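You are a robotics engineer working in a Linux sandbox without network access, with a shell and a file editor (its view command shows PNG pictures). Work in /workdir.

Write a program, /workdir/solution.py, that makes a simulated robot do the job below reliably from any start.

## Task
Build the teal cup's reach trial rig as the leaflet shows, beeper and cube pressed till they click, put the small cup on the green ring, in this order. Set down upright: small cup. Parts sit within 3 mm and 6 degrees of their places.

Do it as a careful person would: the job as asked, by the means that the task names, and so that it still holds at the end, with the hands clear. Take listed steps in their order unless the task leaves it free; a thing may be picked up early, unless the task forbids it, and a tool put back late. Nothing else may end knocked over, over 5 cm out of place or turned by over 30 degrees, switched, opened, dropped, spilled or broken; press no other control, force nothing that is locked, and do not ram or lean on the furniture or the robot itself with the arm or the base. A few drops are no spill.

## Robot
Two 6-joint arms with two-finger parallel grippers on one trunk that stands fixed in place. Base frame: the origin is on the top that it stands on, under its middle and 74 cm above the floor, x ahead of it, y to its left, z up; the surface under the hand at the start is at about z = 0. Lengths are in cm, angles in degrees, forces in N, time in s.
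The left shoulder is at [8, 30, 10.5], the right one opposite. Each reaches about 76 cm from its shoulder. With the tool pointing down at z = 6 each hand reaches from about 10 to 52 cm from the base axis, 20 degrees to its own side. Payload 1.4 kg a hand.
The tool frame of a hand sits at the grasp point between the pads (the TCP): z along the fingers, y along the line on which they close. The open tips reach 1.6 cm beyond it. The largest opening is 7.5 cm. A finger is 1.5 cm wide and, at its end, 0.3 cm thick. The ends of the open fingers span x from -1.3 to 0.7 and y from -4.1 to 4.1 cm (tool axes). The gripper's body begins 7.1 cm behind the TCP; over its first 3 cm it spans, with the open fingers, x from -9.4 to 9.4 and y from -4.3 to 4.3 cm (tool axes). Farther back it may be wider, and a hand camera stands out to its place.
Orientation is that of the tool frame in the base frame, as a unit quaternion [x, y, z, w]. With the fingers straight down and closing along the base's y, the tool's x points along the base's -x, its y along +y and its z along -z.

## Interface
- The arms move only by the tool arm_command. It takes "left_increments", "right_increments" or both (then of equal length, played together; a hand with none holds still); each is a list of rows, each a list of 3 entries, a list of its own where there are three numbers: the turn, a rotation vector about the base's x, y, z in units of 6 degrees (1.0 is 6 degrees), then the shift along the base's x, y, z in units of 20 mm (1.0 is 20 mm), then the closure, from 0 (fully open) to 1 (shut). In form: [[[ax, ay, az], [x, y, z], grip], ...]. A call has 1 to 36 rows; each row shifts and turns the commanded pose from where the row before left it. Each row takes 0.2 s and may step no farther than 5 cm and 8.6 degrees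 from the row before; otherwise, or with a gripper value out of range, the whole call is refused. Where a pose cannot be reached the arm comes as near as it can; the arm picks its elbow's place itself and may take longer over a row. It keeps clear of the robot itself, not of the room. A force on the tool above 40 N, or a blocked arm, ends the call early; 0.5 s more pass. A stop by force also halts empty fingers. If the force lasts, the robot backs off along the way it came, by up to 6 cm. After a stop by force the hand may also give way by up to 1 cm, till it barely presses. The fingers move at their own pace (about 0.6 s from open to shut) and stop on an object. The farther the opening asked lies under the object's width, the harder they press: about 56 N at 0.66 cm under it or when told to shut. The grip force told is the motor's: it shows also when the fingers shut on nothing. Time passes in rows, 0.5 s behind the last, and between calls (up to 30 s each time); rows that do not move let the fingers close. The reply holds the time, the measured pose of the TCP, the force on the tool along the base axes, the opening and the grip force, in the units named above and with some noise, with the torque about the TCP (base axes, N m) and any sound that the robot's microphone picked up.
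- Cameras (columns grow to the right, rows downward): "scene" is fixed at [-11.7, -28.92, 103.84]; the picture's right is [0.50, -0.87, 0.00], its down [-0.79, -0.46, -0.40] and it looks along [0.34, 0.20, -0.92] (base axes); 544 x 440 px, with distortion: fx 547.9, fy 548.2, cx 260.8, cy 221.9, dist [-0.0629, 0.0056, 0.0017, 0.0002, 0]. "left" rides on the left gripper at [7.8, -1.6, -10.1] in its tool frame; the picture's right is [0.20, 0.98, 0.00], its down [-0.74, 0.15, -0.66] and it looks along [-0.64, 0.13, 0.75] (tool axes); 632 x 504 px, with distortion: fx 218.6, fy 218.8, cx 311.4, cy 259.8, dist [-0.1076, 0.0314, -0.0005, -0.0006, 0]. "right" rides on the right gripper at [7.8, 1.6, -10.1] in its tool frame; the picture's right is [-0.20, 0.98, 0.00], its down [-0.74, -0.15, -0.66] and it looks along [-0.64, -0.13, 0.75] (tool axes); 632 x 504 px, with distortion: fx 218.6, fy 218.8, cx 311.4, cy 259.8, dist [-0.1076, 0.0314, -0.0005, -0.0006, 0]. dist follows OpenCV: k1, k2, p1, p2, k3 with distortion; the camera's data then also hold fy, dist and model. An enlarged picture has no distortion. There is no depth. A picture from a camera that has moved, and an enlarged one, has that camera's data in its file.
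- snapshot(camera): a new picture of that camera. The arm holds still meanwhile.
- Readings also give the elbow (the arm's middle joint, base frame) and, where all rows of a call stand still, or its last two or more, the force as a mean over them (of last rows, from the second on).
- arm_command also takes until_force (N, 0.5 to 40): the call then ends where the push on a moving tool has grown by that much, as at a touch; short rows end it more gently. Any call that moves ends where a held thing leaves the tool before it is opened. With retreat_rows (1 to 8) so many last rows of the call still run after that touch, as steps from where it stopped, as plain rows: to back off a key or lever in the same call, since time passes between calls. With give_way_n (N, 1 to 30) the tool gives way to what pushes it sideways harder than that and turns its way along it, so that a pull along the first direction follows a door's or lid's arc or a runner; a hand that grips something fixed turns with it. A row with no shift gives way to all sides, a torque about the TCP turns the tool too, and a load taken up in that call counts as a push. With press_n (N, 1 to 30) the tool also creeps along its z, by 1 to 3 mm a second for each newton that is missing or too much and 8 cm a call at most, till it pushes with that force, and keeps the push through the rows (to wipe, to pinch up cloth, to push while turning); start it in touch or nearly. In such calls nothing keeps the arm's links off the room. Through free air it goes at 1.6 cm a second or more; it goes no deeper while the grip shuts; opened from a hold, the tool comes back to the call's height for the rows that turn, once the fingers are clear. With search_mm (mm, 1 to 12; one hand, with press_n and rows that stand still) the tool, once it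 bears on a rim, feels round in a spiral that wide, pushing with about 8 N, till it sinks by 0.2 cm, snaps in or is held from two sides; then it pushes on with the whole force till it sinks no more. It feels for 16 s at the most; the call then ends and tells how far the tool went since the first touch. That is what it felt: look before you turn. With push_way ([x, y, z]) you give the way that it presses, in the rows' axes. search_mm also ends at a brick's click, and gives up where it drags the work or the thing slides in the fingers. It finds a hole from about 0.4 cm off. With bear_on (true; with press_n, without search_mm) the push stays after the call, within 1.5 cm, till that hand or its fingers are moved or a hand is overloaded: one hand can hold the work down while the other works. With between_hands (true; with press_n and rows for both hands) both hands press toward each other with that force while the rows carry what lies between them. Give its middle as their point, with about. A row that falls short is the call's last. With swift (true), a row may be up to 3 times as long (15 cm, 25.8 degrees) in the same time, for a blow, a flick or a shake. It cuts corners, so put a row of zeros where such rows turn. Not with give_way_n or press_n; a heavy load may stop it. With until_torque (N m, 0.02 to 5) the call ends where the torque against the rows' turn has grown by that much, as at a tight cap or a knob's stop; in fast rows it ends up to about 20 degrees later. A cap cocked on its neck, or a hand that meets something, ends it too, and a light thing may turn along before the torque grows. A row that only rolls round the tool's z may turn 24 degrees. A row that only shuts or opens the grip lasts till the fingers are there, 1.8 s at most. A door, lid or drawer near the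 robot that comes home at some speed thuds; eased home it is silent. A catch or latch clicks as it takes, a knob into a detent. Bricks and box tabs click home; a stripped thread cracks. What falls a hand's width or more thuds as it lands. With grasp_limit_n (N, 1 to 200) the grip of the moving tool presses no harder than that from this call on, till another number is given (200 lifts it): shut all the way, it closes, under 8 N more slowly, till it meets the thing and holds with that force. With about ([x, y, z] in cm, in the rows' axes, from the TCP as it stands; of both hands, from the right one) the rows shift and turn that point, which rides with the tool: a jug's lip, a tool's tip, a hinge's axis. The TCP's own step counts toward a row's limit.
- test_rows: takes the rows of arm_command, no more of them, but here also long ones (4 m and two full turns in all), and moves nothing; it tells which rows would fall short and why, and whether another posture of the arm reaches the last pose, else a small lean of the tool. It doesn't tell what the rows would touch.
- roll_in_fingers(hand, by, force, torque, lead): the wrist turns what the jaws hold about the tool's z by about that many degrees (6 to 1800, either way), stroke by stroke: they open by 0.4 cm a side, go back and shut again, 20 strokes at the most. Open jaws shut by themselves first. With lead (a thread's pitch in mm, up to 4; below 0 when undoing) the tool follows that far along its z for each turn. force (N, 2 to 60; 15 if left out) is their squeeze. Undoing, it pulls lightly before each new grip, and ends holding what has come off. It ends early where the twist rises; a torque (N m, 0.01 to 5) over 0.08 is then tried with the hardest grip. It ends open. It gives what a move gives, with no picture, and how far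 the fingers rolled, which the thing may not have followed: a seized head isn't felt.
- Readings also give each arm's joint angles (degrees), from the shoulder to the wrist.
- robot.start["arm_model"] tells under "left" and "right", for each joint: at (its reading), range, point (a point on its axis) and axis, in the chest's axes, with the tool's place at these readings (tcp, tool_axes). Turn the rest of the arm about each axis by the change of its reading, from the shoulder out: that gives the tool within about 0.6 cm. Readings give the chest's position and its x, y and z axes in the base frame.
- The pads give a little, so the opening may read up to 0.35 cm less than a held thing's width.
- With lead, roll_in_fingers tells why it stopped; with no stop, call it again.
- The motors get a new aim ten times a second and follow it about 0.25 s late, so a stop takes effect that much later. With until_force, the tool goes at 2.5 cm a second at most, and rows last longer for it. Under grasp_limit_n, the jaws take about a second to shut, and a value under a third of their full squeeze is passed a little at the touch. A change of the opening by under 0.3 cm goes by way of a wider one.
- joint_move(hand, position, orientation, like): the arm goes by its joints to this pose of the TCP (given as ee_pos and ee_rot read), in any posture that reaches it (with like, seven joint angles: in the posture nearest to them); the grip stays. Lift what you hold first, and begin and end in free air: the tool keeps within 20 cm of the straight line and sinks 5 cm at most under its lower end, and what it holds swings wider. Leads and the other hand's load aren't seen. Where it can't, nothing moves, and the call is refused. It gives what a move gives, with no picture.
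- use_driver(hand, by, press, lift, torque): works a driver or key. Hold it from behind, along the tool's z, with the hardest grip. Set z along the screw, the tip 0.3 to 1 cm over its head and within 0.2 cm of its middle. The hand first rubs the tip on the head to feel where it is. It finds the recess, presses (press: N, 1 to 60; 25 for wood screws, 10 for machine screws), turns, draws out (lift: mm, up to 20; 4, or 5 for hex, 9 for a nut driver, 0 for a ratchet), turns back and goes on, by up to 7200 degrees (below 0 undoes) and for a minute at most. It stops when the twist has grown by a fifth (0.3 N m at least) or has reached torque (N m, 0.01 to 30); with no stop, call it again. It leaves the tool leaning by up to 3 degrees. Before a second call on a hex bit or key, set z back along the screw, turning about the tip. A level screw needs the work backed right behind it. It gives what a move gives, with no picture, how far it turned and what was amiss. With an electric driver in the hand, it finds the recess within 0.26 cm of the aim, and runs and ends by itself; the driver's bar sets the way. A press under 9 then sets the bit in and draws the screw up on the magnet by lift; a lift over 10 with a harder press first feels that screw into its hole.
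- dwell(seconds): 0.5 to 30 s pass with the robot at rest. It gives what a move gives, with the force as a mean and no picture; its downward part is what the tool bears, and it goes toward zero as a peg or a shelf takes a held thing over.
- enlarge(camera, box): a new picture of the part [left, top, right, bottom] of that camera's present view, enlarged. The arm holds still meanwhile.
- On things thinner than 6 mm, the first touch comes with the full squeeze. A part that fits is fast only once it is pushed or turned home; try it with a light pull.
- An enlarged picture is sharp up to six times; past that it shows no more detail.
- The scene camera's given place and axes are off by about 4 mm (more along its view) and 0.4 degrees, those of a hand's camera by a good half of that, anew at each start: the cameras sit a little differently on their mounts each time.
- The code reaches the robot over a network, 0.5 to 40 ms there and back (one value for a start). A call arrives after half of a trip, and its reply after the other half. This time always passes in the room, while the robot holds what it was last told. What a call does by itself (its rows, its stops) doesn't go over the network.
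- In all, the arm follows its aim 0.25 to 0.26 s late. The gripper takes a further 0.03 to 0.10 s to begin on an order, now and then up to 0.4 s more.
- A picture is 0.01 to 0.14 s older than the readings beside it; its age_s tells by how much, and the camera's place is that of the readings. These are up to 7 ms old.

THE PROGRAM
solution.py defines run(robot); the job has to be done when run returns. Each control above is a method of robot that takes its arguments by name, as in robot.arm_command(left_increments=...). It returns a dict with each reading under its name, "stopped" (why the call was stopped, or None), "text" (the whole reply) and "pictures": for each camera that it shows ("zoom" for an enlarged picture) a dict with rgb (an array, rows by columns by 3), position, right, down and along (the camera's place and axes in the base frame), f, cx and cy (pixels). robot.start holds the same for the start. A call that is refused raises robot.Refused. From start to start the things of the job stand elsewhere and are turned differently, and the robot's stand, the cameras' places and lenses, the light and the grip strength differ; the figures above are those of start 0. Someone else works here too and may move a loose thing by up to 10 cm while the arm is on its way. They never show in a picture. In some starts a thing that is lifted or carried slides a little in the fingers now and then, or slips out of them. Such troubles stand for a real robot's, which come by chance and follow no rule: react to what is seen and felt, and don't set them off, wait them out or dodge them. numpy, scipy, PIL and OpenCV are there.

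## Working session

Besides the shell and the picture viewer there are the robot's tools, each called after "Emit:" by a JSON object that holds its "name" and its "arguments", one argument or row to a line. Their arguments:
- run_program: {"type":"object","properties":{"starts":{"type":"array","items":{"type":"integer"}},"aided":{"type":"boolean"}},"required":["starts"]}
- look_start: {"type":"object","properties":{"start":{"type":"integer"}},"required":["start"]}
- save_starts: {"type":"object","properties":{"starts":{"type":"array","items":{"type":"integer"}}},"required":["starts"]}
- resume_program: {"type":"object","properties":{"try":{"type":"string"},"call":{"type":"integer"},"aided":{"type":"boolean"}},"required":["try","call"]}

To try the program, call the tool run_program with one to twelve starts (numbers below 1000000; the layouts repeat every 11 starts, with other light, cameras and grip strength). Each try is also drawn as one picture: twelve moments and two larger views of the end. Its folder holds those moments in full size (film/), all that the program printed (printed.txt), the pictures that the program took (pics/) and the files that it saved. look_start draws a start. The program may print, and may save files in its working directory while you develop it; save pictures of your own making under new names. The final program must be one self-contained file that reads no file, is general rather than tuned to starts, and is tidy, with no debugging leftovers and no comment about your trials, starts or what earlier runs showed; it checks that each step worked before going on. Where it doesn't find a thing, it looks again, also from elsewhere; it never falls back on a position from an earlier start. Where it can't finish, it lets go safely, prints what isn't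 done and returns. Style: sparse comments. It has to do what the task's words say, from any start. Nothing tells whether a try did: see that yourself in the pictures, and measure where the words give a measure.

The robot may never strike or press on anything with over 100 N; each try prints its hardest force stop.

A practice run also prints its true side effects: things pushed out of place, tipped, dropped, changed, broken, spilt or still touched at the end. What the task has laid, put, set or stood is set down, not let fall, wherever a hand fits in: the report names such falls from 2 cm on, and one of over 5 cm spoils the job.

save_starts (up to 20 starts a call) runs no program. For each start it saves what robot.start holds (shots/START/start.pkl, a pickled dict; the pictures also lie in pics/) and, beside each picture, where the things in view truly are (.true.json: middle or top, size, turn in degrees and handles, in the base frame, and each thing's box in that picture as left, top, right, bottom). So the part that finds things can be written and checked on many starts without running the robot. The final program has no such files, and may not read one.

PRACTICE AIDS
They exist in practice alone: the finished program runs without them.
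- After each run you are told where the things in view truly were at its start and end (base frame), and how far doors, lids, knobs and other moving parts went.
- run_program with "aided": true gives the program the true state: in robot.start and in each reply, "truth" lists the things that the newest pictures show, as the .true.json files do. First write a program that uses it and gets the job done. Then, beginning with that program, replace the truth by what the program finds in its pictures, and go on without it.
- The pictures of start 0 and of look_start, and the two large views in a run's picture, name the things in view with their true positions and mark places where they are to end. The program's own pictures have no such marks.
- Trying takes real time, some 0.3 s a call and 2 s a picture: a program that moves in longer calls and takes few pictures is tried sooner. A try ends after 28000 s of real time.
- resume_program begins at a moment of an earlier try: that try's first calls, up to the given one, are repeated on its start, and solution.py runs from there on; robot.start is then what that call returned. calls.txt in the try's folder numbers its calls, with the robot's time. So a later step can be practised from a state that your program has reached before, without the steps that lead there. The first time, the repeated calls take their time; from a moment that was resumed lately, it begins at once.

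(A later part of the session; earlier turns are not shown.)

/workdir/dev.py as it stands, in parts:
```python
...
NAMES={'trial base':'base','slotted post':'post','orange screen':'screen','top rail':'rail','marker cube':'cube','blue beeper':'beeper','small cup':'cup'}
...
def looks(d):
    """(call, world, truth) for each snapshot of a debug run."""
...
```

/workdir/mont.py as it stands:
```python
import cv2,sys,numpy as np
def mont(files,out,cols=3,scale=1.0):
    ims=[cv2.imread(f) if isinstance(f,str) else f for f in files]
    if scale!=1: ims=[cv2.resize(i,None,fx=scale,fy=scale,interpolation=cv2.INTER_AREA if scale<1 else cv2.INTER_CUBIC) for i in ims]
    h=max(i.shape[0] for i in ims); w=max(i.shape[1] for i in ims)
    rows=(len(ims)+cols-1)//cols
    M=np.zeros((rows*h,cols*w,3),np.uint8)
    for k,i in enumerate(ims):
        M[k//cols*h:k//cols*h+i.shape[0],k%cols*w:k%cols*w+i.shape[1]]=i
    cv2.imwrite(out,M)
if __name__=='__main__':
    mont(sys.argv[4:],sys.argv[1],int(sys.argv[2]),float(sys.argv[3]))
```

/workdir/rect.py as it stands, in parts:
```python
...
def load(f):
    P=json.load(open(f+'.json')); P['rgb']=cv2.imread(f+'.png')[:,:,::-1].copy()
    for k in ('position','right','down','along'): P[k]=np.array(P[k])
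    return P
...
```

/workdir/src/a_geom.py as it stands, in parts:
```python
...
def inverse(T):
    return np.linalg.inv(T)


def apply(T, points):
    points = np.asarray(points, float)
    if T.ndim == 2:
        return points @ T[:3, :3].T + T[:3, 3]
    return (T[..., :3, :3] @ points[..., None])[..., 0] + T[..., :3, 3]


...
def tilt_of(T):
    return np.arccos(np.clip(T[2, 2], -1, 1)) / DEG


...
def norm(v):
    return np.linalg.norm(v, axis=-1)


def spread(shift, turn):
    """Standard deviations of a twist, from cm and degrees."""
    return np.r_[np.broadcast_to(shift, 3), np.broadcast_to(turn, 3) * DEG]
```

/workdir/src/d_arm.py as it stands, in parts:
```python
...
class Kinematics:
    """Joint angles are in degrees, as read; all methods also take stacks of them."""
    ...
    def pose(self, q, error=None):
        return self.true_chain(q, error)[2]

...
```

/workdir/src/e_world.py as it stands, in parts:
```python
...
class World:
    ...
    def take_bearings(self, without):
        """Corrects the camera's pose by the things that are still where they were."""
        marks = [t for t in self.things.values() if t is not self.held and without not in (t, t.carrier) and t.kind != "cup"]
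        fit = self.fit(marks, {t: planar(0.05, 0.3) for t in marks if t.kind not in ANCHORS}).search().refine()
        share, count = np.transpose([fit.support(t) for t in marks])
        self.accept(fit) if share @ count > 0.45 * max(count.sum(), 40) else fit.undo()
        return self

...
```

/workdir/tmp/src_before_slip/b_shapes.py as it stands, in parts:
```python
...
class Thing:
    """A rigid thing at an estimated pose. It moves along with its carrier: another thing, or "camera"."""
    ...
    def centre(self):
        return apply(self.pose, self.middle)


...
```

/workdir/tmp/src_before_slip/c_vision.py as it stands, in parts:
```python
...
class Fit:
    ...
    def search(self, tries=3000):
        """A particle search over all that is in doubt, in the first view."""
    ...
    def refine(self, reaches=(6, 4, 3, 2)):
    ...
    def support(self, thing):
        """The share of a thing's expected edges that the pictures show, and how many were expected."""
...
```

Emit:
{"name": "run_program", "arguments": {
  "starts": [101,102,103,104,105,106,107,108,109,110,111,112],
  "aided": true
}}

```text
start 101: the program ran to its end; ended at 450 s after 266 calls; force stops 0; side effects: none; picture: runs/018_start101/film.png
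truly, at the start (base frame, cm): trial base middle [23.6, -18.4, 1.8], turned -75.0 degrees; slotted post middle [29.6, 17.6, 6.3], turned -95.0 degrees; slotted post middle [29.0, 11.2, 6.3], turned -95.0 degrees; orange screen middle [35.3, 8.6, 4.6], turned -95.0 degrees; top rail middle [22.0, 10.7, 2.3], turned -95.0 degrees; marker cube middle [28.6, 5.7, 2.6], turned -95.0 degrees; blue beeper middle [28.0, -0.8, 2.0], turned -95.0 degrees; small cup middle [27.7, -41.5, 4.1], turned -96.0 degrees; green ring top [22.2, -22.9, 1.4], turned -75.0 degrees; yellow wooden block middle [33.0, 29.0, 2.0], turned -76.0 degrees; blue wooden block middle [28.0, 40.0, 2.0], turned -93.0 degrees; trial rig leaflet middle [53.0, 16.5, 13.3], turned -90.0 degrees; microphone mute button middle [50.6, -16.0, 4.3], slid to -0.0 (shut 0.0, open 0.2); red wooden block middle [23.0, 32.0, 2.0], turned -110.0 degrees; microphone middle [47.5, -14.4, 2.8], turned -26.0 degrees; foam windscreen middle [42.0, -11.7, 3.7], turned -26.0 degrees
truly, at the end (base frame, cm): trial base middle [23.6, -18.4, 1.8], turned -75.0 degrees; slotted post middle [26.8, -9.2, 6.9], turned -75.0 degrees; slotted post middle [30.9, -24.7, 6.9], turned -75.0 degrees; orange screen middle [28.9, -17.0, 7.4], turned -75.0 degrees; top rail middle [28.9, -17.0, 12.9], turned -75.0 degrees; marker cube middle [28.9, -17.0, 15.0], turned -75.0 degrees; blue beeper middle [20.1, -13.1, 2.6], turned -90.0 degrees; small cup middle [22.1, -22.8, 5.5], turned 4.0 degrees; green ring top [22.2, -22.9, 1.4], turned -75.0 degrees; blue wooden block middle [28.0, 40.0, 2.0], turned -93.0 degrees; green wooden block middle [22.0, 50.0, 2.0], turned -59.0 degrees; yellow corn tub middle [23.0, 62.0, 2.8],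 turned -60.0 degrees; cereal bowl middle [52.0, 47.0, 3.4], turned -90.0 degrees; yellow wooden block middle [33.0, 29.0, 2.0], turned -76.0 degrees; red wooden block middle [23.0, 32.0, 2.0], turned -110.0 degrees; foam windscreen middle [42.0, -11.7, 3.7], turned -26.0 degrees
truly, parts that move: microphone mute button slides from 0 (shut) to 2 (open) mm: -0 at the start, -0 to -0 on the way, -0 at the end
OK    !! SCAN 41 post 2 0.3
   !! SLID screen [-0.52  0.05  0.07 -0.09 -0.16  0.43]

start 102: the program ran to its end; ended at 389 s after 209 calls; force stops 0; side effects: none; picture: runs/018_start102/film.png
truly, at the start (base frame, cm): trial base middle [22.6, -44.6, 1.8], turned -107.0 degrees; slotted post middle [21.5, -2.6, 6.3], turned -90.0 degrees; slotted post middle [21.5, -9.1, 6.3], turned -90.0 degrees; orange screen middle [27.9, -11.1, 4.6], turned -90.0 degrees; top rail middle [14.4, -10.1, 2.3], turned -90.0 degrees; marker cube middle [21.4, -14.6, 2.6], turned -90.0 degrees; blue beeper middle [21.4, -21.1, 2.0], turned -90.0 degrees; small cup middle [25.6, -67.4, 4.1], turned -95.0 degrees; green ring top [19.0, -47.7, 1.4], turned -107.0 degrees; foam windscreen middle [42.0, -31.7, 3.7], turned -26.0 degrees; microphone middle [47.5, -34.4, 2.8], turned -26.0 degrees; microphone mute button middle [50.6, -36.0, 4.3], slid to -0.0 (shut 0.0, open 0.2); cereal bowl middle [52.0, 27.0, 3.4], turned -90.0 degrees; blue wooden block middle [28.0, 20.0, 2.0], turned -93.0 degrees; green wooden block middle [22.0, 30.0, 2.0], turned -59.0 degrees; yellow corn tub middle [23.0, 42.0, 2.8], turned -60.0 degrees
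truly, at the end (base frame, cm): trial base middle [22.6, -44.6, 1.8], turned -107.0 degrees; slotted post middle [30.2, -38.6, 6.9], turned -107.0 degrees; slotted post middle [25.5, -53.8, 6.9], turned -107.0 degrees; orange screen middle [27.8, -46.1, 7.4], turned 73.0 degrees; top rail middle [27.9, -46.2, 12.9], turned -107.0 degrees; marker cube middle [27.9, -46.2, 15.0], turned 72.0 degrees; blue beeper middle [22.5, -38.3, 2.6], turned -153.0 degrees; small cup middle [19.1, -47.7, 5.5], turned -81.0 degrees; green ring top [19.0, -47.7, 1.4], turned -107.0 degrees; yellow corn tub middle [23.0, 42.0, 2.8], turned -60.0 degrees; grey tray middle [47.0, 53.0, 1.8], turned 0.0 degrees; green wooden block middle [22.0, 30.0, 2.0], turned -59.0 degrees; cereal bowl middle [52.0, 27.0, 3.4], turned -90.0 degrees; foam windscreen middle [42.0, -31.7, 3.7], turned -26.0 degrees; blue wooden block middle [28.0, 20.0, 2.0], turned -93.0 degrees; red tomato tub middle [41.3, -59.5, 4.1], turned 25.0 degrees
truly, parts that move: microphone mute button slides from 0 (shut) to 2 (open) mm: -0 at the start, -0 to -0 on the way, -0 at the end
OK    !! SCAN 193 cup 0.3
   !! SCAN 196 cup 0.3

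start 103: the program ran to its end; ended at 396 s after 217 calls; force stops 0; side effects: none; picture: runs/018_start103/film.png
truly, at the start (base frame, cm): trial base middle [24.1, -19.8, 1.8], turned -93.0 degrees; slotted post middle [27.6, 19.6, 6.3], turned -97.0 degrees; slotted post middle [26.8, 13.2, 6.3], turned -97.0 degrees; orange screen middle [33.0, 10.4, 4.6], turned -97.0 degrees; top rail middle [19.7, 13.1, 2.3], turned -97.0 degrees; marker cube middle [26.1, 7.7, 2.6], turned -97.0 degrees; blue beeper middle [25.3, 1.3, 2.0], turned -97.0 degrees; small cup middle [28.2, -44.7, 4.1], turned -133.0 degrees; green ring top [21.4, -23.6, 1.4], turned -93.0 degrees; yellow wooden block middle [33.0, 29.0, 2.0], turned -76.0 degrees; blue wooden block middle [28.0, 40.0, 2.0], turned -93.0 degrees; trial rig leaflet middle [53.0, 16.5, 13.3], turned -90.0 degrees; red tomato tub middle [45.2, -44.9, 4.1], turned -36.0 degrees; microphone mute button middle [50.6, -16.0, 4.3], slid to -0.0 (shut 0.0, open 0.2); red wooden block middle [23.0, 32.0, 2.0], turned -110.0 degrees; microphone middle [47.5, -14.4, 2.8], turned -26.0 degrees
truly, at the end (base frame, cm): trial base middle [24.1, -19.7, 1.8], turned -93.0 degrees; slotted post middle [30.1, -12.1, 6.9], turned -93.0 degrees; slotted post middle [29.1, -28.1, 6.9], turned -93.0 degrees; orange screen middle [29.5, -20.2, 7.4], turned -93.0 degrees; top rail middle [29.6, -20.1, 12.9], turned -94.0 degrees; marker cube middle [29.6, -20.1, 15.0], turned -94.0 degrees; blue beeper middle [22.5, -13.6, 2.6], turned -110.0 degrees; small cup middle [21.4, -23.7, 5.5], turned -101.0 degrees; green ring top [21.4, -23.6, 1.4], turned -93.0 degrees; blue wooden block middle [28.0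, 40.0, 2.0], turned -93.0 degrees; green wooden block middle [22.0, 50.0, 2.0], turned -59.0 degrees; cereal bowl middle [52.0, 47.0, 3.4], turned -90.0 degrees; yellow wooden block middle [33.0, 29.0, 2.0], turned -76.0 degrees; red wooden block middle [23.0, 32.0, 2.0], turned -110.0 degrees; foam windscreen middle [42.0, -11.7, 3.7], turned -26.0 degrees; grey tray middle [47.0, 73.0, 1.8], turned 0.0 degrees
truly, parts that move: microphone mute button slides from 0 (shut) to 2 (open) mm: -0 at the start, -0 to -0 on the way, -0 at the end
OK    !! SCAN 46 post 2 0.3
   !! SCAN 48 post 2 0.3
   !! SCAN 80 post 1 2.1
   !! SCAN 131 screen 0.3
   !! SCAN 204 cup 0.3

start 104: the program ran to its end; ended at 420 s after 234 calls; force stops 0; side effects: none; picture: runs/018_start104/film.png
truly, at the start (base frame, cm): trial base middle [21.8, -34.9, 1.8], turned -94.0 degrees; slotted post middle [20.3, 7.8, 6.3], turned -98.0 degrees; slotted post middle [19.4, 1.4, 6.3], turned -98.0 degrees; orange screen middle [25.5, -1.6, 4.6], turned -98.0 degrees; top rail middle [12.3, 1.4, 2.3], turned -98.0 degrees; marker cube middle [18.6, -4.1, 2.6], turned -98.0 degrees; blue beeper middle [17.6, -10.5, 2.0], turned -98.0 degrees; small cup middle [25.4, -57.1, 4.1], turned -130.0 degrees; green ring top [19.0, -38.7, 1.4], turned -94.0 degrees; foam windscreen middle [42.0, -21.7, 3.7], turned -26.0 degrees; microphone middle [47.5, -24.4, 2.8], turned -26.0 degrees; microphone mute button middle [50.6, -26.0, 4.3], slid to -0.0 (shut 0.0, open 0.2); blue wooden block middle [28.0, 30.0, 2.0], turned -93.0 degrees; yellow wooden block middle [33.0, 19.0, 2.0], turned -76.0 degrees; cereal bowl middle [52.0, 37.0, 3.4], turned -90.0 degrees;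 red wooden block middle [23.0, 22.0, 2.0], turned -110.0 degrees
truly, at the end (base frame, cm): trial base middle [21.8, -34.9, 1.8], turned -94.0 degrees; slotted post middle [27.8, -27.3, 6.9], turned -94.0 degrees; slotted post middle [26.6, -43.3, 6.9], turned 176.0 degrees; orange screen middle [27.2, -35.4, 7.4], turned 86.0 degrees; top rail middle [27.2, -35.3, 12.9], turned -94.0 degrees; marker cube middle [27.2, -35.3, 15.0], turned 86.0 degrees; blue beeper middle [20.2, -28.8, 2.6], turned -137.0 degrees; small cup middle [19.0, -38.7, 5.5], turned -116.0 degrees; green ring top [19.0, -38.7, 1.4], turned -94.0 degrees; yellow corn tub middle [23.0, 52.0, 2.8], turned -60.0 degrees; green wooden block middle [22.0, 40.0, 2.0], turned -59.0 degrees; blue wooden block middle [28.0, 30.0, 2.0], turned -93.0 degrees; cereal bowl middle [52.0, 37.0, 3.4], turned -90.0 degrees; grey tray middle [47.0, 63.0, 1.8], turned 0.0 degrees; red wooden block middle [23.0, 22.0, 2.0], turned -110.0 degrees; yellow wooden block middle [33.0, 19.0, 2.0], turned -76.0 degrees
truly, parts that move: microphone mute button slides from 0 (shut) to 2 (open) mm: -0 at the start, -0 to -0 on the way, -0 at the end
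OK    !! SCAN 100 screen 0.3

start 105: the program ran to its end; ended at 387 s after 215 calls; force stops 0; side effects: none; picture: runs/018_start105/film.png
truly, at the start (base frame, cm): trial base middle [22.9, -18.2, 1.8], turned -93.0 degrees; slotted post middle [21.9, 17.0, 6.3], turned -88.0 degrees; slotted post middle [22.1, 10.5, 6.3], turned -88.0 degrees; orange screen middle [28.7, 8.7, 4.6], turned -88.0 degrees; top rail middle [15.2, 9.2, 2.3], turned -88.0 degrees; marker cube middle [22.3, 5.0, 2.6], turned -88.0 degrees; blue beeper middle [22.5, -1.5, 2.0], turned -88.0 degrees; small cup middle [25.3, -45.2, 4.1], turned -128.0 degrees; green ring top [20.2, -22.1, 1.4], turned -93.0 degrees; yellow wooden block middle [33.0, 29.0, 2.0], turned -76.0 degrees; blue wooden block middle [28.0, 40.0, 2.0], turned -93.0 degrees; trial rig leaflet middle [53.0, 16.5, 13.3], turned -90.0 degrees; microphone mute button middle [50.6, -16.0, 4.3], slid to -0.0 (shut 0.0, open 0.2); red wooden block middle [23.0, 32.0, 2.0], turned -110.0 degrees; microphone middle [47.5, -14.4, 2.8], turned -26.0 degrees; foam windscreen middle [42.0, -11.7, 3.7], turned -26.0 degrees
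truly, at the end (base frame, cm): trial base middle [22.9, -18.2, 1.8], turned -93.0 degrees; slotted post middle [28.8, -10.5, 6.9], turned -93.0 degrees; slotted post middle [28.0, -26.5, 6.9], turned -93.0 degrees; orange screen middle [28.3, -18.6, 7.4], turned -93.0 degrees; top rail middle [28.3, -18.5, 12.9], turned -93.0 degrees; marker cube middle [28.3, -18.5, 15.0], turned -93.0 degrees; blue beeper middle [21.2, -12.1, 2.6], turned -93.0 degrees; small cup middle [20.2, -22.1, 5.5], turned -26.0 degrees; green ring top [20.2, -22.1, 1.4], turned -93.0 degrees; blue wooden block middle [28.0, 40.0, 2.0], turned -93.0 degrees; green wooden block middle [22.0, 50.0, 2.0], turned -59.0 degrees; yellow corn tub middle [23.0, 62.0, 2.8], turned -60.0 degrees; cereal bowl middle [52.0, 47.0, 3.4], turned -90.0 degrees; red wooden block middle [23.0, 32.0, 2.0], turned -110.0 degrees; yellow wooden block middle [33.0, 29.0, 2.0], turned -76.0 degrees; foam windscreen middle [42.0, -11.7, 3.7], turned -26.0 degrees
truly, parts that move: microphone mute button slides from 0 (shut) to 2 (open) mm: -0 at the start, -0 to -0 on the way, -0 at the end
OK    !! SCAN 175 cube 0.3

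start 106: the program ran to its end; ended at 358 s after 199 calls; force stops 0; side effects: none; picture: runs/018_start106/film.png
truly, at the start (base frame, cm): trial base middle [23.2, -41.6, 1.8], turned -90.0 degrees; slotted post middle [30.4, -0.7, 6.3], turned -99.0 degrees; slotted post middle [29.4, -7.1, 6.3], turned -99.0 degrees; orange screen middle [35.5, -10.0, 4.6], turned -99.0 degrees; top rail middle [22.3, -7.0, 2.3], turned -99.0 degrees; marker cube middle [28.6, -12.5, 2.6], turned -99.0 degrees; blue beeper middle [27.6, -19.0, 2.0], turned -99.0 degrees; small cup middle [26.7, -63.5, 4.1], turned -97.0 degrees; green ring top [20.7, -45.6, 1.4], turned -90.0 degrees; foam windscreen middle [42.0, -31.7, 3.7], turned -26.0 degrees; microphone middle [47.5, -34.4, 2.8], turned -26.0 degrees; microphone mute button middle [50.6, -36.0, 4.3], slid to -0.0 (shut 0.0, open 0.2); cereal bowl middle [52.0, 27.0, 3.4], turned -90.0 degrees; blue wooden block middle [28.0, 20.0, 2.0], turned -93.0 degrees; green wooden block middle [22.0, 30.0, 2.0], turned -59.0 degrees; yellow corn tub middle [23.0, 42.0, 2.8], turned -60.0 degrees
truly, at the end (base frame, cm): trial base middle [23.2, -41.6, 1.8], turned -90.0 degrees; slotted post middle [28.8, -33.7, 6.9], turned -90.0 degrees; slotted post middle [28.7, -49.7, 6.9], turned -90.0 degrees; orange screen middle [28.7, -41.6, 7.4], turned 89.0 degrees; top rail middle [28.7, -41.7, 12.9], turned -90.0 degrees; marker cube middle [28.7, -41.7, 15.0], turned 90.0 degrees; blue beeper middle [21.3, -35.6, 2.6], turned -135.0 degrees; small cup middle [20.7, -45.7, 5.5], turned -79.0 degrees; green ring top [20.7, -45.6, 1.4], turned -90.0 degrees; yellow corn tub middle [23.0, 42.0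, 2.8], turned -60.0 degrees; grey tray middle [47.0, 53.0, 1.8], turned 0.0 degrees; green wooden block middle [22.0, 30.0, 2.0], turned -59.0 degrees; cereal bowl middle [52.0, 27.0, 3.4], turned -90.0 degrees; foam windscreen middle [42.0, -31.7, 3.7], turned -26.0 degrees; blue wooden block middle [28.0, 20.0, 2.0], turned -93.0 degrees; microphone middle [47.5, -34.4, 2.8], turned -26.0 degrees
truly, parts that move: microphone mute button slides from 0 (shut) to 2 (open) mm: -0 at the start, -0 to -0 on the way, -0 at the end
OK    !! SCAN 96 screen 0.6
   !! SCAN 188 cup 0.3

start 107: the program ran to its end; ended at 393 s after 214 calls; force stops 0; side effects: none; picture: runs/018_start107/film.png
truly, at the start (base frame, cm): trial base middle [23.4, -36.0, 1.8], turned -92.0 degrees; slotted post middle [22.3, 5.3, 6.3], turned -102.0 degrees; slotted post middle [21.0, -1.1, 6.3], turned -102.0 degrees; orange screen middle [27.0, -4.4, 4.6], turned -102.0 degrees; top rail middle [14.0, -0.7, 2.3], turned -102.0 degrees; marker cube middle [19.9, -6.5, 2.6], turned -102.0 degrees; blue beeper middle [18.6, -12.8, 2.0], turned -102.0 degrees; small cup middle [23.9, -56.7, 4.1], turned -82.0 degrees; green ring top [20.8, -39.9, 1.4], turned -92.0 degrees; foam windscreen middle [42.0, -21.7, 3.7], turned -26.0 degrees; microphone middle [47.5, -24.4, 2.8], turned -26.0 degrees; microphone mute button middle [50.6, -26.0, 4.3], slid to -0.0 (shut 0.0, open 0.2); blue wooden block middle [28.0, 30.0, 2.0], turned -93.0 degrees; yellow wooden block middle [33.0, 19.0, 2.0], turned -76.0 degrees; cereal bowl middle [52.0, 37.0, 3.4], turned -90.0 degrees; red wooden block middle [23.0, 22.0, 2.0], turned -110.0 degrees
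truly, at the end (base frame, cm): trial base middle [23.4, -36.0, 1.8], turned -92.0 degrees; slotted post middle [29.2, -28.1, 6.9], turned -92.0 degrees; slotted post middle [28.7, -44.1, 6.9], turned -92.0 degrees; orange screen middle [28.9, -36.1, 7.4], turned 88.0 degrees; top rail middle [28.9, -36.1, 12.9], turned -92.0 degrees; marker cube middle [28.9, -36.1, 15.0], turned 89.0 degrees; blue beeper middle [21.6, -29.9, 2.6], turned -152.0 degrees; small cup middle [20.9, -39.9, 5.5], turned -67.0 degrees; green ring top [20.8, -39.9, 1.4], turned -92.0 degrees; yellow corn tub middle [23.0, 52.0, 2.8], turned -60.0 degrees; green wooden block middle [22.0, 40.0, 2.0], turned -59.0 degrees; grey tray middle [47.0, 63.0, 1.8], turned 0.0 degrees; blue wooden block middle [28.0, 30.0, 2.0], turned -93.0 degrees; cereal bowl middle [52.0, 37.0, 3.4], turned -90.0 degrees; red wooden block middle [23.0, 22.0, 2.0], turned -110.0 degrees; yellow wooden block middle [33.0, 19.0, 2.0], turned -76.0 degrees
truly, parts that move: microphone mute button slides from 0 (shut) to 2 (open) mm: -0 at the start, -0 to -0 on the way, -0 at the end
OK    !! SCAN 74 post 1 0.3
   !! SCAN 103 screen 0.6

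start 108: the program ran to its end; ended at 443 s after 249 calls; force stops 0; side effects: none; picture: runs/018_start108/film.png
truly, at the start (base frame, cm): trial base middle [24.5, -39.9, 1.8], turned -84.0 degrees; slotted post middle [17.6, -1.1, 6.3], turned -91.0 degrees; slotted post middle [17.6, -7.6, 6.3], turned -91.0 degrees; orange screen middle [24.0, -9.6, 4.6], turned -91.0 degrees; top rail middle [10.6, -8.5, 2.3], turned -91.0 degrees; marker cube middle [17.5, -13.1, 2.6], turned -91.0 degrees; blue beeper middle [17.4, -19.6, 2.0], turned -91.0 degrees; small cup middle [26.8, -61.4, 4.1], turned -115.0 degrees; green ring top [22.4, -44.1, 1.4], turned -84.0 degrees; foam windscreen middle [42.0, -31.7, 3.7], turned -26.0 degrees; microphone middle [47.5, -34.4, 2.8], turned -26.0 degrees; microphone mute button middle [50.6, -36.0, 4.3], slid to -0.0 (shut 0.0, open 0.2); cereal bowl middle [52.0, 27.0, 3.4], turned -90.0 degrees; blue wooden block middle [28.0, 20.0, 2.0], turned -93.0 degrees; green wooden block middle [22.0, 30.0, 2.0], turned -59.0 degrees; yellow corn tub middle [23.0, 42.0, 2.8], turned -60.0 degrees
truly, at the end (base frame, cm): trial base middle [24.5, -39.9, 1.8], turned -84.0 degrees; slotted post middle [29.1, -31.4, 6.9], turned -84.0 degrees; slotted post middle [30.8, -47.3, 6.9], turned -84.0 degrees; orange screen middle [29.9, -39.4, 7.4], turned 96.0 degrees; top rail middle [29.9, -39.4, 12.9], turned -84.0 degrees; marker cube middle [29.9, -39.4, 15.0], turned 96.0 degrees; blue beeper middle [21.9, -34.1, 2.6], turned -144.0 degrees; small cup middle [22.5, -44.2, 5.5], turned -65.0 degrees; green ring top [22.4, -44.1, 1.4], turned -84.0 degrees; cereal bowl middle [52.0, 27.0, 3.4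], turned -90.0 degrees; blue wooden block middle [28.0, 20.0, 2.0], turned -93.0 degrees; green wooden block middle [22.0, 30.0, 2.0], turned -59.0 degrees; yellow corn tub middle [23.0, 42.0, 2.8], turned -60.0 degrees; yellow wooden block middle [33.0, 9.0, 2.0], turned -76.0 degrees; red wooden block middle [23.0, 12.0, 2.0], turned -110.0 degrees; grey tray middle [47.0, 53.0, 1.8], turned 0.0 degrees
truly, parts that move: microphone mute button slides from 0 (shut) to 2 (open) mm: -0 at the start, -0 to -0 on the way, -0 at the end
OK    !! MOVED 193 marker cube [ 17.5 -13.1   2.6] -> [24.3 -9.2  2.6] -84.0 0
   !! find cube

start 109: the program ran to its end; ended at 139 s after 59 calls; force stops 0; side effects: none; picture: runs/018_start109/film.png
truly, at the start (base frame, cm): trial base middle [23.5, -16.5, 1.8], turned -90.0 degrees; slotted post middle [26.5, 19.6, 6.3], turned -86.0 degrees; slotted post middle [27.1, 13.1, 6.3], turned -86.0 degrees; orange screen middle [33.7, 11.6, 4.6], turned -86.0 degrees; top rail middle [20.2, 11.6, 2.3], turned -86.0 degrees; marker cube middle [27.5, 7.6, 2.6], turned -86.0 degrees; blue beeper middle [28.0, 1.2, 2.0], turned -86.0 degrees; small cup middle [20.2, -44.0, 4.1], turned -144.0 degrees; green ring top [21.0, -20.5, 1.4], turned -90.0 degrees; yellow wooden block middle [33.0, 29.0, 2.0], turned -76.0 degrees; red tomato tub middle [38.0, -38.6, 4.1], turned -19.0 degrees; trial rig leaflet middle [53.4, 16.8, 13.3], turned -90.0 degrees; blue wooden block middle [28.0, 40.0, 2.0], turned -93.0 degrees; microphone mute button middle [50.6, -16.0, 4.3], slid to -0.0 (shut 0.0, open 0.2); microphone middle [47.5, -14.4, 2.8], turned -26.0 degrees; red wooden block middle [23.0, 32.0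, 2.0], turned -110.0 degrees
truly, at the end (base frame, cm): trial base middle [23.5, -16.5, 1.8], turned -90.0 degrees; slotted post middle [26.5, 19.6, 6.3], turned -86.0 degrees; slotted post middle [27.4, 9.8, 4.9], turned -87.0 degrees; orange screen middle [33.7, 11.6, 4.6], turned -86.0 degrees; top rail middle [20.2, 11.6, 2.3], turned -86.0 degrees; marker cube middle [27.5, 7.0, 2.6], turned -87.0 degrees; blue beeper middle [21.5, -10.5, 2.6], turned -87.0 degrees; small cup middle [20.2, -44.0, 4.1], turned -144.0 degrees; green ring top [21.0, -20.5, 1.4], turned -90.0 degrees; blue wooden block middle [28.0, 40.0, 2.0], turned -93.0 degrees; green wooden block middle [22.0, 50.0, 2.0], turned -59.0 degrees; yellow corn tub middle [23.0, 62.0, 2.8], turned -60.0 degrees; cereal bowl middle [52.0, 47.0, 3.4], turned -90.0 degrees; yellow wooden block middle [33.0, 29.0, 2.0], turned -76.0 degrees; red wooden block middle [23.0, 32.0, 2.0], turned -110.0 degrees; foam windscreen middle [42.0, -11.7, 3.7], turned -26.0 degrees
truly, parts that move: microphone mute button slides from 0 (shut) to 2 (open) mm: -0 at the start, -0 to -0 on the way, -0 at the end
OK    !! SCAN 39 post 2 2.1
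   !! MOVED 41 marker cube [27.5  7.6  2.6] -> [27.5  7.   2.6] -87.0 0
   !! find post 2
   !! look_at 44
   !! look_at 46
   !! look_at 48
   !! look_at 50
   !! look_at 52
   !! look_at 54
   !! look_at 56
Stopped: the post 2 was not found.
Not in place: post 1, post 2, cube, screen, rail, cup

start 110: the program ran to its end; ended at 405 s after 229 calls; force stops 0; side effects: none; picture: runs/018_start110/film.png
truly, at the start (base frame, cm): trial base middle [25.5, -19.3, 1.8], turned -93.0 degrees; slotted post middle [24.1, 17.8, 6.3], turned -102.0 degrees; slotted post middle [22.8, 11.4, 6.3], turned -102.0 degrees; orange screen middle [28.8, 8.1, 4.6], turned -102.0 degrees; top rail middle [15.8, 11.8, 2.3], turned -102.0 degrees; marker cube middle [21.7, 6.0, 2.6], turned -102.0 degrees; blue beeper middle [20.4, -0.3, 2.0], turned -102.0 degrees; small cup middle [27.1, -42.5, 4.1], turned -129.0 degrees; green ring top [22.8, -23.1, 1.4], turned -93.0 degrees; yellow wooden block middle [33.0, 29.0, 2.0], turned -76.0 degrees; red tomato tub middle [45.9, -42.2, 4.1], turned -41.0 degrees; blue wooden block middle [28.0, 40.0, 2.0], turned -93.0 degrees; trial rig leaflet middle [53.0, 16.5, 13.3], turned -90.0 degrees; microphone mute button middle [50.6, -16.0, 4.3], slid to -0.0 (shut 0.0, open 0.2); microphone middle [47.5, -14.4, 2.8], turned -26.0 degrees; red wooden block middle [23.0, 32.0, 2.0], turned -110.0 degrees
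truly, at the end (base frame, cm): trial base middle [25.5, -19.3, 1.8], turned -93.0 degrees; slotted post middle [31.4, -11.5, 6.9], turned -93.0 degrees; slotted post middle [30.6, -27.5, 6.9], turned -93.0 degrees; orange screen middle [30.9, -19.5, 7.4], turned -93.0 degrees; top rail middle [31.0, -19.6, 12.9], turned -93.0 degrees; marker cube middle [31.0, -19.6, 15.0], turned -93.0 degrees; blue beeper middle [23.8, -13.2, 2.6], turned -122.0 degrees; small cup middle [22.9, -23.2, 5.5], turned -100.0 degrees; green ring top [22.8, -23.1, 1.4], turned -93.0 degrees; blue wooden block middle [28.0, 40.0, 2.0], turned -93.0 degrees; green wooden block middle [22.0, 50.0, 2.0], turned -59.0 degrees; cereal bowl middle [52.0, 47.0, 3.4], turned -90.0 degrees; yellow wooden block middle [33.0, 29.0, 2.0], turned -76.0 degrees; red wooden block middle [23.0, 32.0, 2.0], turned -110.0 degrees; foam windscreen middle [42.0, -11.7, 3.7], turned -26.0 degrees; grey tray middle [47.0, 73.0, 1.8], turned 0.0 degrees
truly, parts that move: microphone mute button slides from 0 (shut) to 2 (open) mm: -0 at the start, -0 to -0 on the way, -0 at the end
OK    !! SCAN 47 post 2 0.3
   !! SCAN 82 post 1 0.6
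   !! SCAN 113 screen 0.6
   !! SCAN 190 cube 0.3

start 111: the program ran to its end; ended at 412 s after 237 calls; force stops 0; side effects: none; picture: runs/018_start111/film.png
truly, at the start (base frame, cm): trial base middle [23.2, -21.1, 1.8], turned -74.0 degrees; slotted post middle [29.8, 17.3, 6.3], turned -86.0 degrees; slotted post middle [30.2, 10.8, 6.3], turned -86.0 degrees; orange screen middle [36.9, 9.3, 4.6], turned -86.0 degrees; top rail middle [23.3, 9.3, 2.3], turned -86.0 degrees; marker cube middle [30.6, 5.3, 2.6], turned -86.0 degrees; blue beeper middle [31.1, -1.2, 2.0], turned -86.0 degrees; small cup middle [20.4, -47.5, 4.1], turned -128.0 degrees; green ring top [21.9, -25.7, 1.4], turned -74.0 degrees; yellow wooden block middle [33.0, 29.0, 2.0], turned -76.0 degrees; red tomato tub middle [43.0, -43.1, 4.1], turned -16.0 degrees; blue wooden block middle [28.0, 40.0, 2.0], turned -93.0 degrees; trial rig leaflet middle [53.0, 16.5, 13.3], turned -90.0 degrees; microphone mute button middle [50.6, -16.0, 4.3], slid to -0.0 (shut 0.0, open 0.2); microphone middle [47.5, -14.4, 2.8], turned -26.0 degrees; red wooden block middle [23.0, 32.0, 2.0], turned -110.0 degrees
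truly, at the end (base frame, cm): trial base middle [23.2, -21.1, 1.8], turned -74.0 degrees; slotted post middle [26.3, -11.9, 6.9], turned -74.0 degrees; slotted post middle [30.7, -27.4, 6.9], turned -74.0 degrees; orange screen middle [28.5, -19.7, 7.4], turned -74.0 degrees; top rail middle [28.4, -19.6, 12.9], turned -74.0 degrees; marker cube middle [28.4, -19.6, 15.0], turned -75.0 degrees; blue beeper middle [19.7, -15.9, 2.6], turned -94.0 degrees; small cup middle [21.9, -25.6, 5.5], turned -44.0 degrees; blue wooden block middle [28.0, 40.0, 2.0], turned -93.0 degrees; green wooden block middle [22.0, 50.0, 2.0], turned -59.0 degrees; yellow corn tub middle [23.0, 62.0, 2.8], turned -60.0 degrees; cereal bowl middle [52.0, 47.0, 3.4], turned -90.0 degrees; red wooden block middle [23.0, 32.0, 2.0], turned -110.0 degrees; yellow wooden block middle [33.0, 29.0, 2.0], turned -76.0 degrees; grey tray middle [47.0, 73.0, 1.8], turned 0.0 degrees; foam windscreen middle [42.0, -11.7, 3.7], turned -26.0 degrees
truly, parts that move: microphone mute button slides from 0 (shut) to 2 (open) mm: -0 at the start, -0 to -0 on the way, -0 at the end
OK

start 112: the program ran to its end; ended at 493 s after 345 calls; force stops 0; side effects: none; picture: runs/018_start112/film.png
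truly, at the start (base frame, cm): trial base middle [23.6, -18.4, 1.8], turned -75.0 degrees; slotted post middle [29.6, 17.6, 6.3], turned -95.0 degrees; slotted post middle [29.0, 11.2, 6.3], turned -95.0 degrees; orange screen middle [35.3, 8.6, 4.6], turned -95.0 degrees; top rail middle [22.0, 10.7, 2.3], turned -95.0 degrees; marker cube middle [28.6, 5.7, 2.6], turned -95.0 degrees; blue beeper middle [28.0, -0.8, 2.0], turned -95.0 degrees; small cup middle [27.7, -41.5, 4.1], turned -96.0 degrees; green ring top [22.2, -22.9, 1.4], turned -75.0 degrees; yellow wooden block middle [33.0, 29.0, 2.0], turned -76.0 degrees; blue wooden block middle [28.0, 40.0, 2.0], turned -93.0 degrees; trial rig leaflet middle [53.0, 16.5, 13.3], turned -90.0 degrees; microphone mute button middle [50.6, -16.0, 4.3], slid to -0.0 (shut 0.0, open 0.2); red wooden block middle [23.0, 32.0, 2.0], turned -110.0 degrees; microphone middle [47.5, -14.4, 2.8], turned -26.0 degrees; foam windscreen middle [42.0, -11.7, 3.7], turned -26.0 degrees
truly, at the end (base frame, cm): trial base middle [23.6, -18.4, 1.8], turned -75.0 degrees; slotted post middle [26.8, -9.2, 6.9], turned -75.0 degrees; slotted post middle [30.9, -24.7, 6.9], turned -75.0 degrees; orange screen middle [35.2, 9.8, 4.6], turned -95.0 degrees; top rail middle [22.0, 10.7, 2.3], turned -95.0 degrees; marker cube middle [28.6, 5.7, 2.6], turned -95.0 degrees; blue beeper middle [20.1, -13.1, 2.6], turned -89.0 degrees; small cup middle [27.7, -41.5, 4.1], turned -96.0 degrees; green ring top [22.2, -22.9, 1.4], turned -75.0 degrees; blue wooden block middle [28.0, 40.0, 2.0], turned -93.0 degrees; green wooden block middle [22.0, 50.0, 2.0], turned -59.0 degrees; yellow corn tub middle [23.0, 62.0, 2.8], turned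 -60.0 degrees; cereal bowl middle [52.0, 47.0, 3.4], turned -90.0 degrees; yellow wooden block middle [33.0, 29.0, 2.0], turned -76.0 degrees; red wooden block middle [23.0, 32.0, 2.0], turned -110.0 degrees; foam windscreen middle [42.0, -11.7, 3.7], turned -26.0 degrees
truly, parts that move: microphone mute button slides from 0 (shut) to 2 (open) mm: -0 at the start, -0 to -0 on the way, -0 at the end
OK    !! MOVED 4 orange screen [35.3  8.6  4.6] -> [35.4  9.7  4.6] -95.0 0
   !! SCAN 42 post 2 2.7
   !! SCAN 57 post 2 0.3
   !! find screen
   !! find screen
   !! find screen
the screen could not be picked up; trying again
   !! recover screen 155
the screen could not be picked up; trying again
   !! recover screen 203
the screen could not be picked up; trying again
   !! recover screen 252
the screen could not be picked up; trying again
   !! recover screen 298
the screen could not be picked up; trying again
   !! recover screen 343
Stopped: the screen could not be put in its place.
Not in place: cube, screen, rail, cup
```

```bash
cd /workdir; cat > t31.py <<'E'
from dev import *
# estimated against true height of the held part at each look
INV={v:k for k,v in NAMES.items()}
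for d in sys.argv[1:]:
    LOG,st=pickle.load(open(f'runs/{d}/log.pkl','rb')); out=[]; last=None
    K=Kinematics(st); rows=[]
    for e in LOG:
        if e[0]=='snapshot': truth=e[2].get('truth')
        if e[0]=='world' and e[2]['held']:
            s=e[2]; T=K.pose(s['q'],s['error'])@s['grip']; t=Thing(s['held'],T)
            c=[x['centre'] for x in truth if x['name']==INV[t.kind]]
            if c:
                c=min(c,key=lambda c:norm(c-t.centre)); dz=t.centre[2]-c[2]
                if abs(dz)>0.25: out.append(f"{e[1]}:{s['held']} {dz:+.1f}")
    print(d,'est-true before look:',' '.join(out[:14]))
E
python3 t31.py $(ls runs | grep '^018'); sed -n '/== pick post 2/,/look_at 44/p' runs/018_start109/debug.txt | sed 's/ lead \[[^]]*\]//; s/ dcam.*//; s/  */ /g' | cut -c1-120 | sed -n 8,22p
```

```text
018_start101 est-true before look: 
018_start102 est-true before look: 
018_start103 est-true before look: 78:post 1 +1.8 80:post 1 +1.7 120:screen -0.3
018_start104 est-true before look: 102:screen -0.3 119:screen -0.3
018_start105 est-true before look: 
018_start106 est-true before look: 96:screen +0.6
018_start107 est-true before look: 103:screen +0.3 107:screen -0.3
018_start108 est-true before look: 
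018_start109 est-true before look: 39:post 2 +1.9
018_start110 est-true before look: 82:post 1 +0.3 113:screen +0.5
018_start111 est-true before look: 
018_start112 est-true before look: 42:post 2 +2.1
 fit24 [35] v1 board:0.55/46 post 2:0.74/92
 [36] nudge at [28.48 12.88 10.12] F [ 0.6 0.4 -0.1] w 4.19 
 [37] jaws at [28.49 12.91 10.12] F [-0.8 -0.9 -0.5] w 1.94 
 [38] straight at [28.45 12.9 13.21] F [-1.5 -1.9 -0.6] w 1.91 
 !! SCAN 39 post 2 2.1
 fit25 [39] v1 post 2:0.65/83
 grip [ 4.7 -0.04 10.43] d [ 0.08 -0.04 -0.03 0.14 0.18 -0.06] 
 [40] straight at [28.33 12.85 13.26] F [1.1 3.5 4.9] w 1.91 
 !! MOVED 41 marker cube [27.5 7.6 2.6] -> [27.5 7. 2.6] -87.0 0
 [41] jaws at [28.38 12.82 13.22] F [-0.3 -0.1 0.5] w 3.4 
 [42] straight at [28.46 12.99 18.44] F [-1. -2.8 -0.8] w 3.4 
 grasp yaw 93 lean 25
 [43] travel at [28.36 12.84 15.78] F [2.1 2.8 1.3] w 4.22 
 fit26 [44] v1 board:0.48/45 post 1:0.56/66 post 2:0.16/85 cube:0.35/66 screen:0.84/43 rail:0.73/40
 !! find post 2
```

```bash
cd /workdir; sed -n '1,/== place beeper/p' runs/018_start112/debug.txt | sed 's/ lead \[[^]]*\]//; s/  */ /g' | cut -c1-170 | head -14;  sed -n '/== pick screen/,/recover/p' runs/018_start112/debug.txt | sed 's/ lead \[[^]]*\]//; s/ dcam.*//; s/  */ /g' | cut -c1-150 | head -30
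```

```text
 [2] travel at [ 19.8 -31.53 17.53] F [ 1. -0.5 0.7] w 7.52 
 fit1 [3] v2 fingers:0.59/156 dcam [-0.11 -0.11 0.09] [ 0.01 -0.01 -0.03]
 fit2 [3] v1 base:0.88/204 dcam [ 0.4 0.13 -0.38] [-1.1 0.71 0.91]
 fit3 [3] v1 board:0.16/39 cube:0.00/40 beeper:0.01/30 screen:0.26/23 rail:0.04/32 dcam [ 0.19 0.18 -0.03] [ 0.03 -0.09 0.14]
 fit4 [3] v1 board:0.06/42 cube:0.01/41 beeper:0.10/39 screen:0.10/20 rail:0.04/23 dcam [-0.3 0.07 0.04] [-0.08 0.05 -2.68]
 fit5 [3] v1 board:0.06/35 cube:0.00/39 beeper:0.01/30 screen:0.30/23 rail:0.01/29 dcam [-0.01 0.02 -0.01] [-0.01 -0.03 0.15]
 fit6 [3] v1 board:0.74/16 cube:0.91/20 beeper:0.85/58 screen:0.92/12 rail:0.00/0 dcam [-0.35 0.27 0.02] [-0.04 0.02 -2.32]
 fit7 [3] v1 cup:0.60/97 dcam [0.07 0.08 0.04] [-0.09 0.01 0.13]
 fit8 [3] v1 cup:0.58/102 dcam [-0.58 0.02 0.05] [-0.11 0.01 -0.95]
 fit9 [3] v1 cup:0.60/105 dcam [-0.21 0.55 0. ] [-0. 0.02 -0.13]
 fit10 [3] v1 cup:0.61/102 dcam [-1.65 0.32 0.04] [-0.06 0.03 -2.66]
{'base': ([23.3, -18.8, 0.0], -81), 'board': ([32.1, 8.0, 0.0], -101), 'post 1': ([33.3, 16.4, 0.8], -101), 'post 2': ([32.0, 10.0, 0.8], -101), 'cube': ([30.9, 4.6, 0.8]
== pick beeper call 3 t=4.9 cpu=15
 grasp yaw 79 lean 0
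== pick screen call 124 t=206.5 cpu=78
 grasp yaw 80 lean 25
 [125] travel at [37.48 6.4 11.81] F [-1.9 -1.3 -0.6] w 2.65 
 fit60 [126] v1 board:0.70/61 post 1:0.00/0 cube:0.70/72 screen:0.39/62 rail:0.73/40
 !! find screen
 fit61 [126] v1 base:0.00/0 board:0.73/61 post 1:0.00/0 post 2:0.00/0 cube:0.70/72 beeper:0.00/0 rail:0.73/40
 fit62 [126] v1 screen:0.41/57
 fit63 [126] v1 screen:0.44/48
 fit64 [126] v1 screen:0.15/36
 fit65 [126] v1 screen:0.38/46
 fit66 [126] v1 screen:0.20/53
 grasp yaw 80 lean 15
 [127] travel at [36.45 3.41 12.04] F [-1. -2.7 -0.8] w 2.65 
 fit67 [128] v1 board:0.65/51 post 1:0.00/0 cube:0.66/71 screen:0.28/57 rail:0.73/50
 !! find screen
 fit68 [128] v1 base:0.00/0 board:0.65/51 post 1:0.00/0 post 2:0.00/0 cube:0.66/71 beeper:0.00/0 rail:0.73/50
 fit69 [128] v1 screen:0.42/48
 fit70 [128] v1 screen:0.26/46
 fit71 [128] v1 screen:0.38/51
 fit72 [128] v1 screen:0.21/45
 fit73 [128] v1 screen:0.25/58
 grasp yaw 80 lean 25
 [129] travel at [37.11 6.96 11.34] F [1.5 0.9 1.2] w 2.65 
 fit74 [130] v1 board:0.69/64 post 1:0.00/0 cube:0.69/87 screen:0.35/59 rail:0.73/40
 !! find screen
 fit75 [130] v1 base:0.00/0 board:0.70/61 post 1:0.00/0 post 2:0.00/0 cube:0.69/87 beeper:0.00/0 rail:0.73/40
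 fit76 [130] v1 screen:0.42/57
 fit77 [130] v1 screen:0.35/58
 fit78 [130] v1 screen:0.41/58
 fit79 [130] v1 screen:0.37/50
```

```bash
cd /workdir; R=runs/018_start112; python3 mont.py tmp/a.png 2 0.85 $R/fit011.jpg $R/fit060.jpg $R/fit063.jpg $R/fit074.jpg; sed -n '/== pick beeper/,/== place beeper/p' $R/debug.txt | sed 's/ lead \[[^]]*\]//; s/  */ /g' | cut -c1-190 | head -7
```

```text
== pick beeper call 3 t=4.9 cpu=15
 grasp yaw 79 lean 0
 !! MOVED 4 orange screen [35.3 8.6 4.6] -> [35.4 9.7 4.6] -95.0 0
 [4] travel at [29.85 -2.14 7.03] F [ 0.5 -0.3 1.8] w 6.1 
 fit11 [5] v1 base:0.81/62 board:0.65/42 post 1:0.00/0 post 2:0.91/11 cube:0.92/36 beeper:0.90/62 screen:0.51/9 rail:0.69/22 dcam [ 1.93 -0.34 -0.81] [0.23 0.61 0.74]
 fit12 [6] v2 base:0.82/62 board:0.68/83 post 1:0.00/0 post 2:0.96/11 cube:0.73/81 beeper:0.61/274 screen:0.55/9 rail:0.69/22 dcam [ 0.07 -0.05 -0.05] [ 0.08 0.07 -0.19]
 [7] straight at [29.32 -2.39 5. ] F [0.4 1.9 0. ] w 6.1 
```

View /workdir/tmp/a.png

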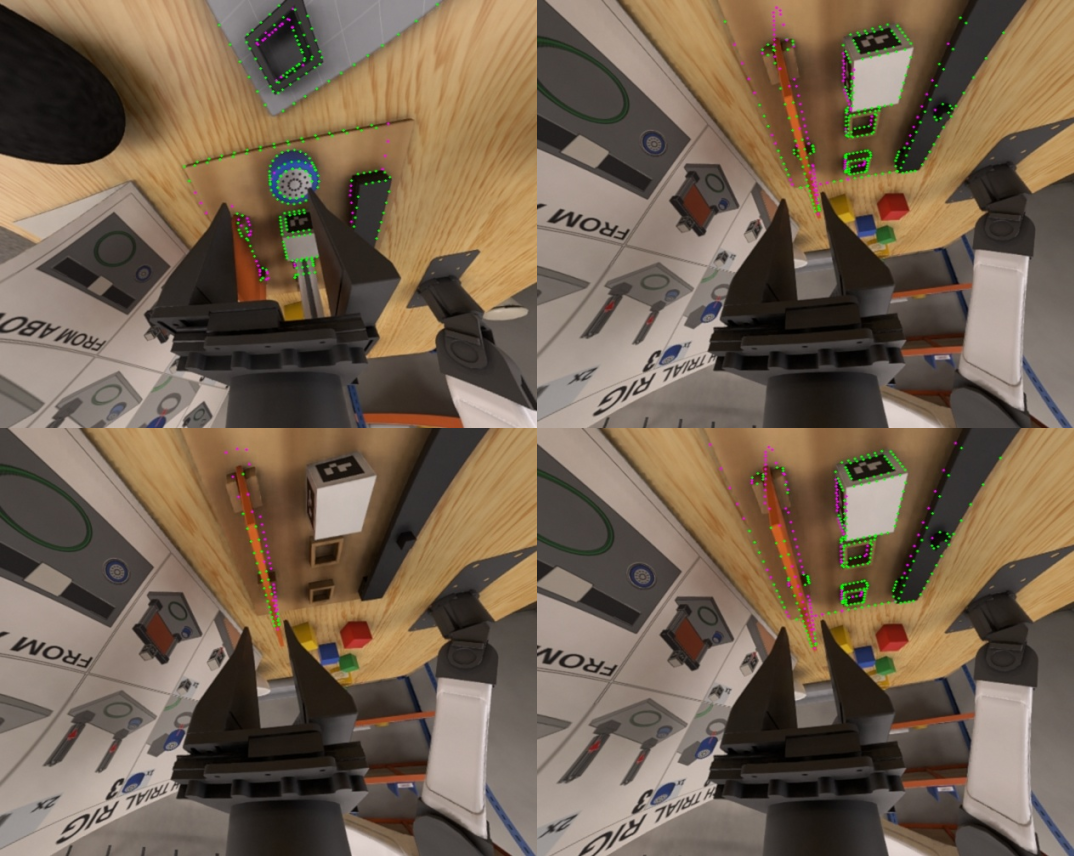

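```bash
cd /workdir; cat > t32.py <<'E'
from dev import *
for c,s,make,truth in looks('runs/018_start112'):
    if c not in (126,): continue
    print([(t['centre'],t['tilt']) for t in truth if t['name']=='orange screen'])
    for sig in (spread([.3,.3,.03],[.3,.3,2]),spread([.3,.3,.03],[1.5,1.5,2]),spread([1,1,.03],[.3,.3,5]),spread([1,1,.03],[1.5,1.5,5]),spread([1,1,.1],[3,3,6])):
        w=make(); t=w.things['screen']; H=[w.things[n] for n in ('board','cube','rail')]
        w.take_bearings(t); p0=apply(inverse(w.things['board'].pose),t.place)
        fit=w.fit([t,*H],{t:sig}).search().refine(); print(sig/spread(1,1),fit.support(t),p0,apply(inverse(w.things['board'].pose),t.place),tilt_of(t.pose))
E
OMP_NUM_THREADS=1 python3 t32.py
```

```text
[([35.2, 9.8, 4.6], 5)]
[0.3  0.3  0.03 0.3  0.3  2.  ] (np.float64(0.39158982138202847), np.float64(61.6)) [-0.01  6.1   0.8 ] [0.16 5.52 0.8 ] 0.10096380112614577
[0.3  0.3  0.03 1.5  1.5  2.  ] (np.float64(0.7153423608263567), np.float64(81.35)) [-0.01  6.1   0.8 ] [0.04 5.98 0.8 ] 3.753113812761289
[1.   1.   0.03 0.3  0.3  5.  ] (np.float64(0.4018069368731929), np.float64(61.6)) [-0.01  6.1   0.8 ] [0.3 5.5 0.8] 0.024070171003411356
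[1.   1.   0.03 1.5  1.5  5.  ] (np.float64(0.8473364180121499), np.float64(74.35)) [-0.01  6.1   0.8 ] [-1.08  5.99  0.8 ] 3.8184888847188208
[1.  1.  0.1 3.  3.  6. ] (np.float64(0.8152691724669602), np.float64(75.35)) [-0.01  6.1   0.8 ] [-0.58  6.01  0.81] 4.1022867830548995
```

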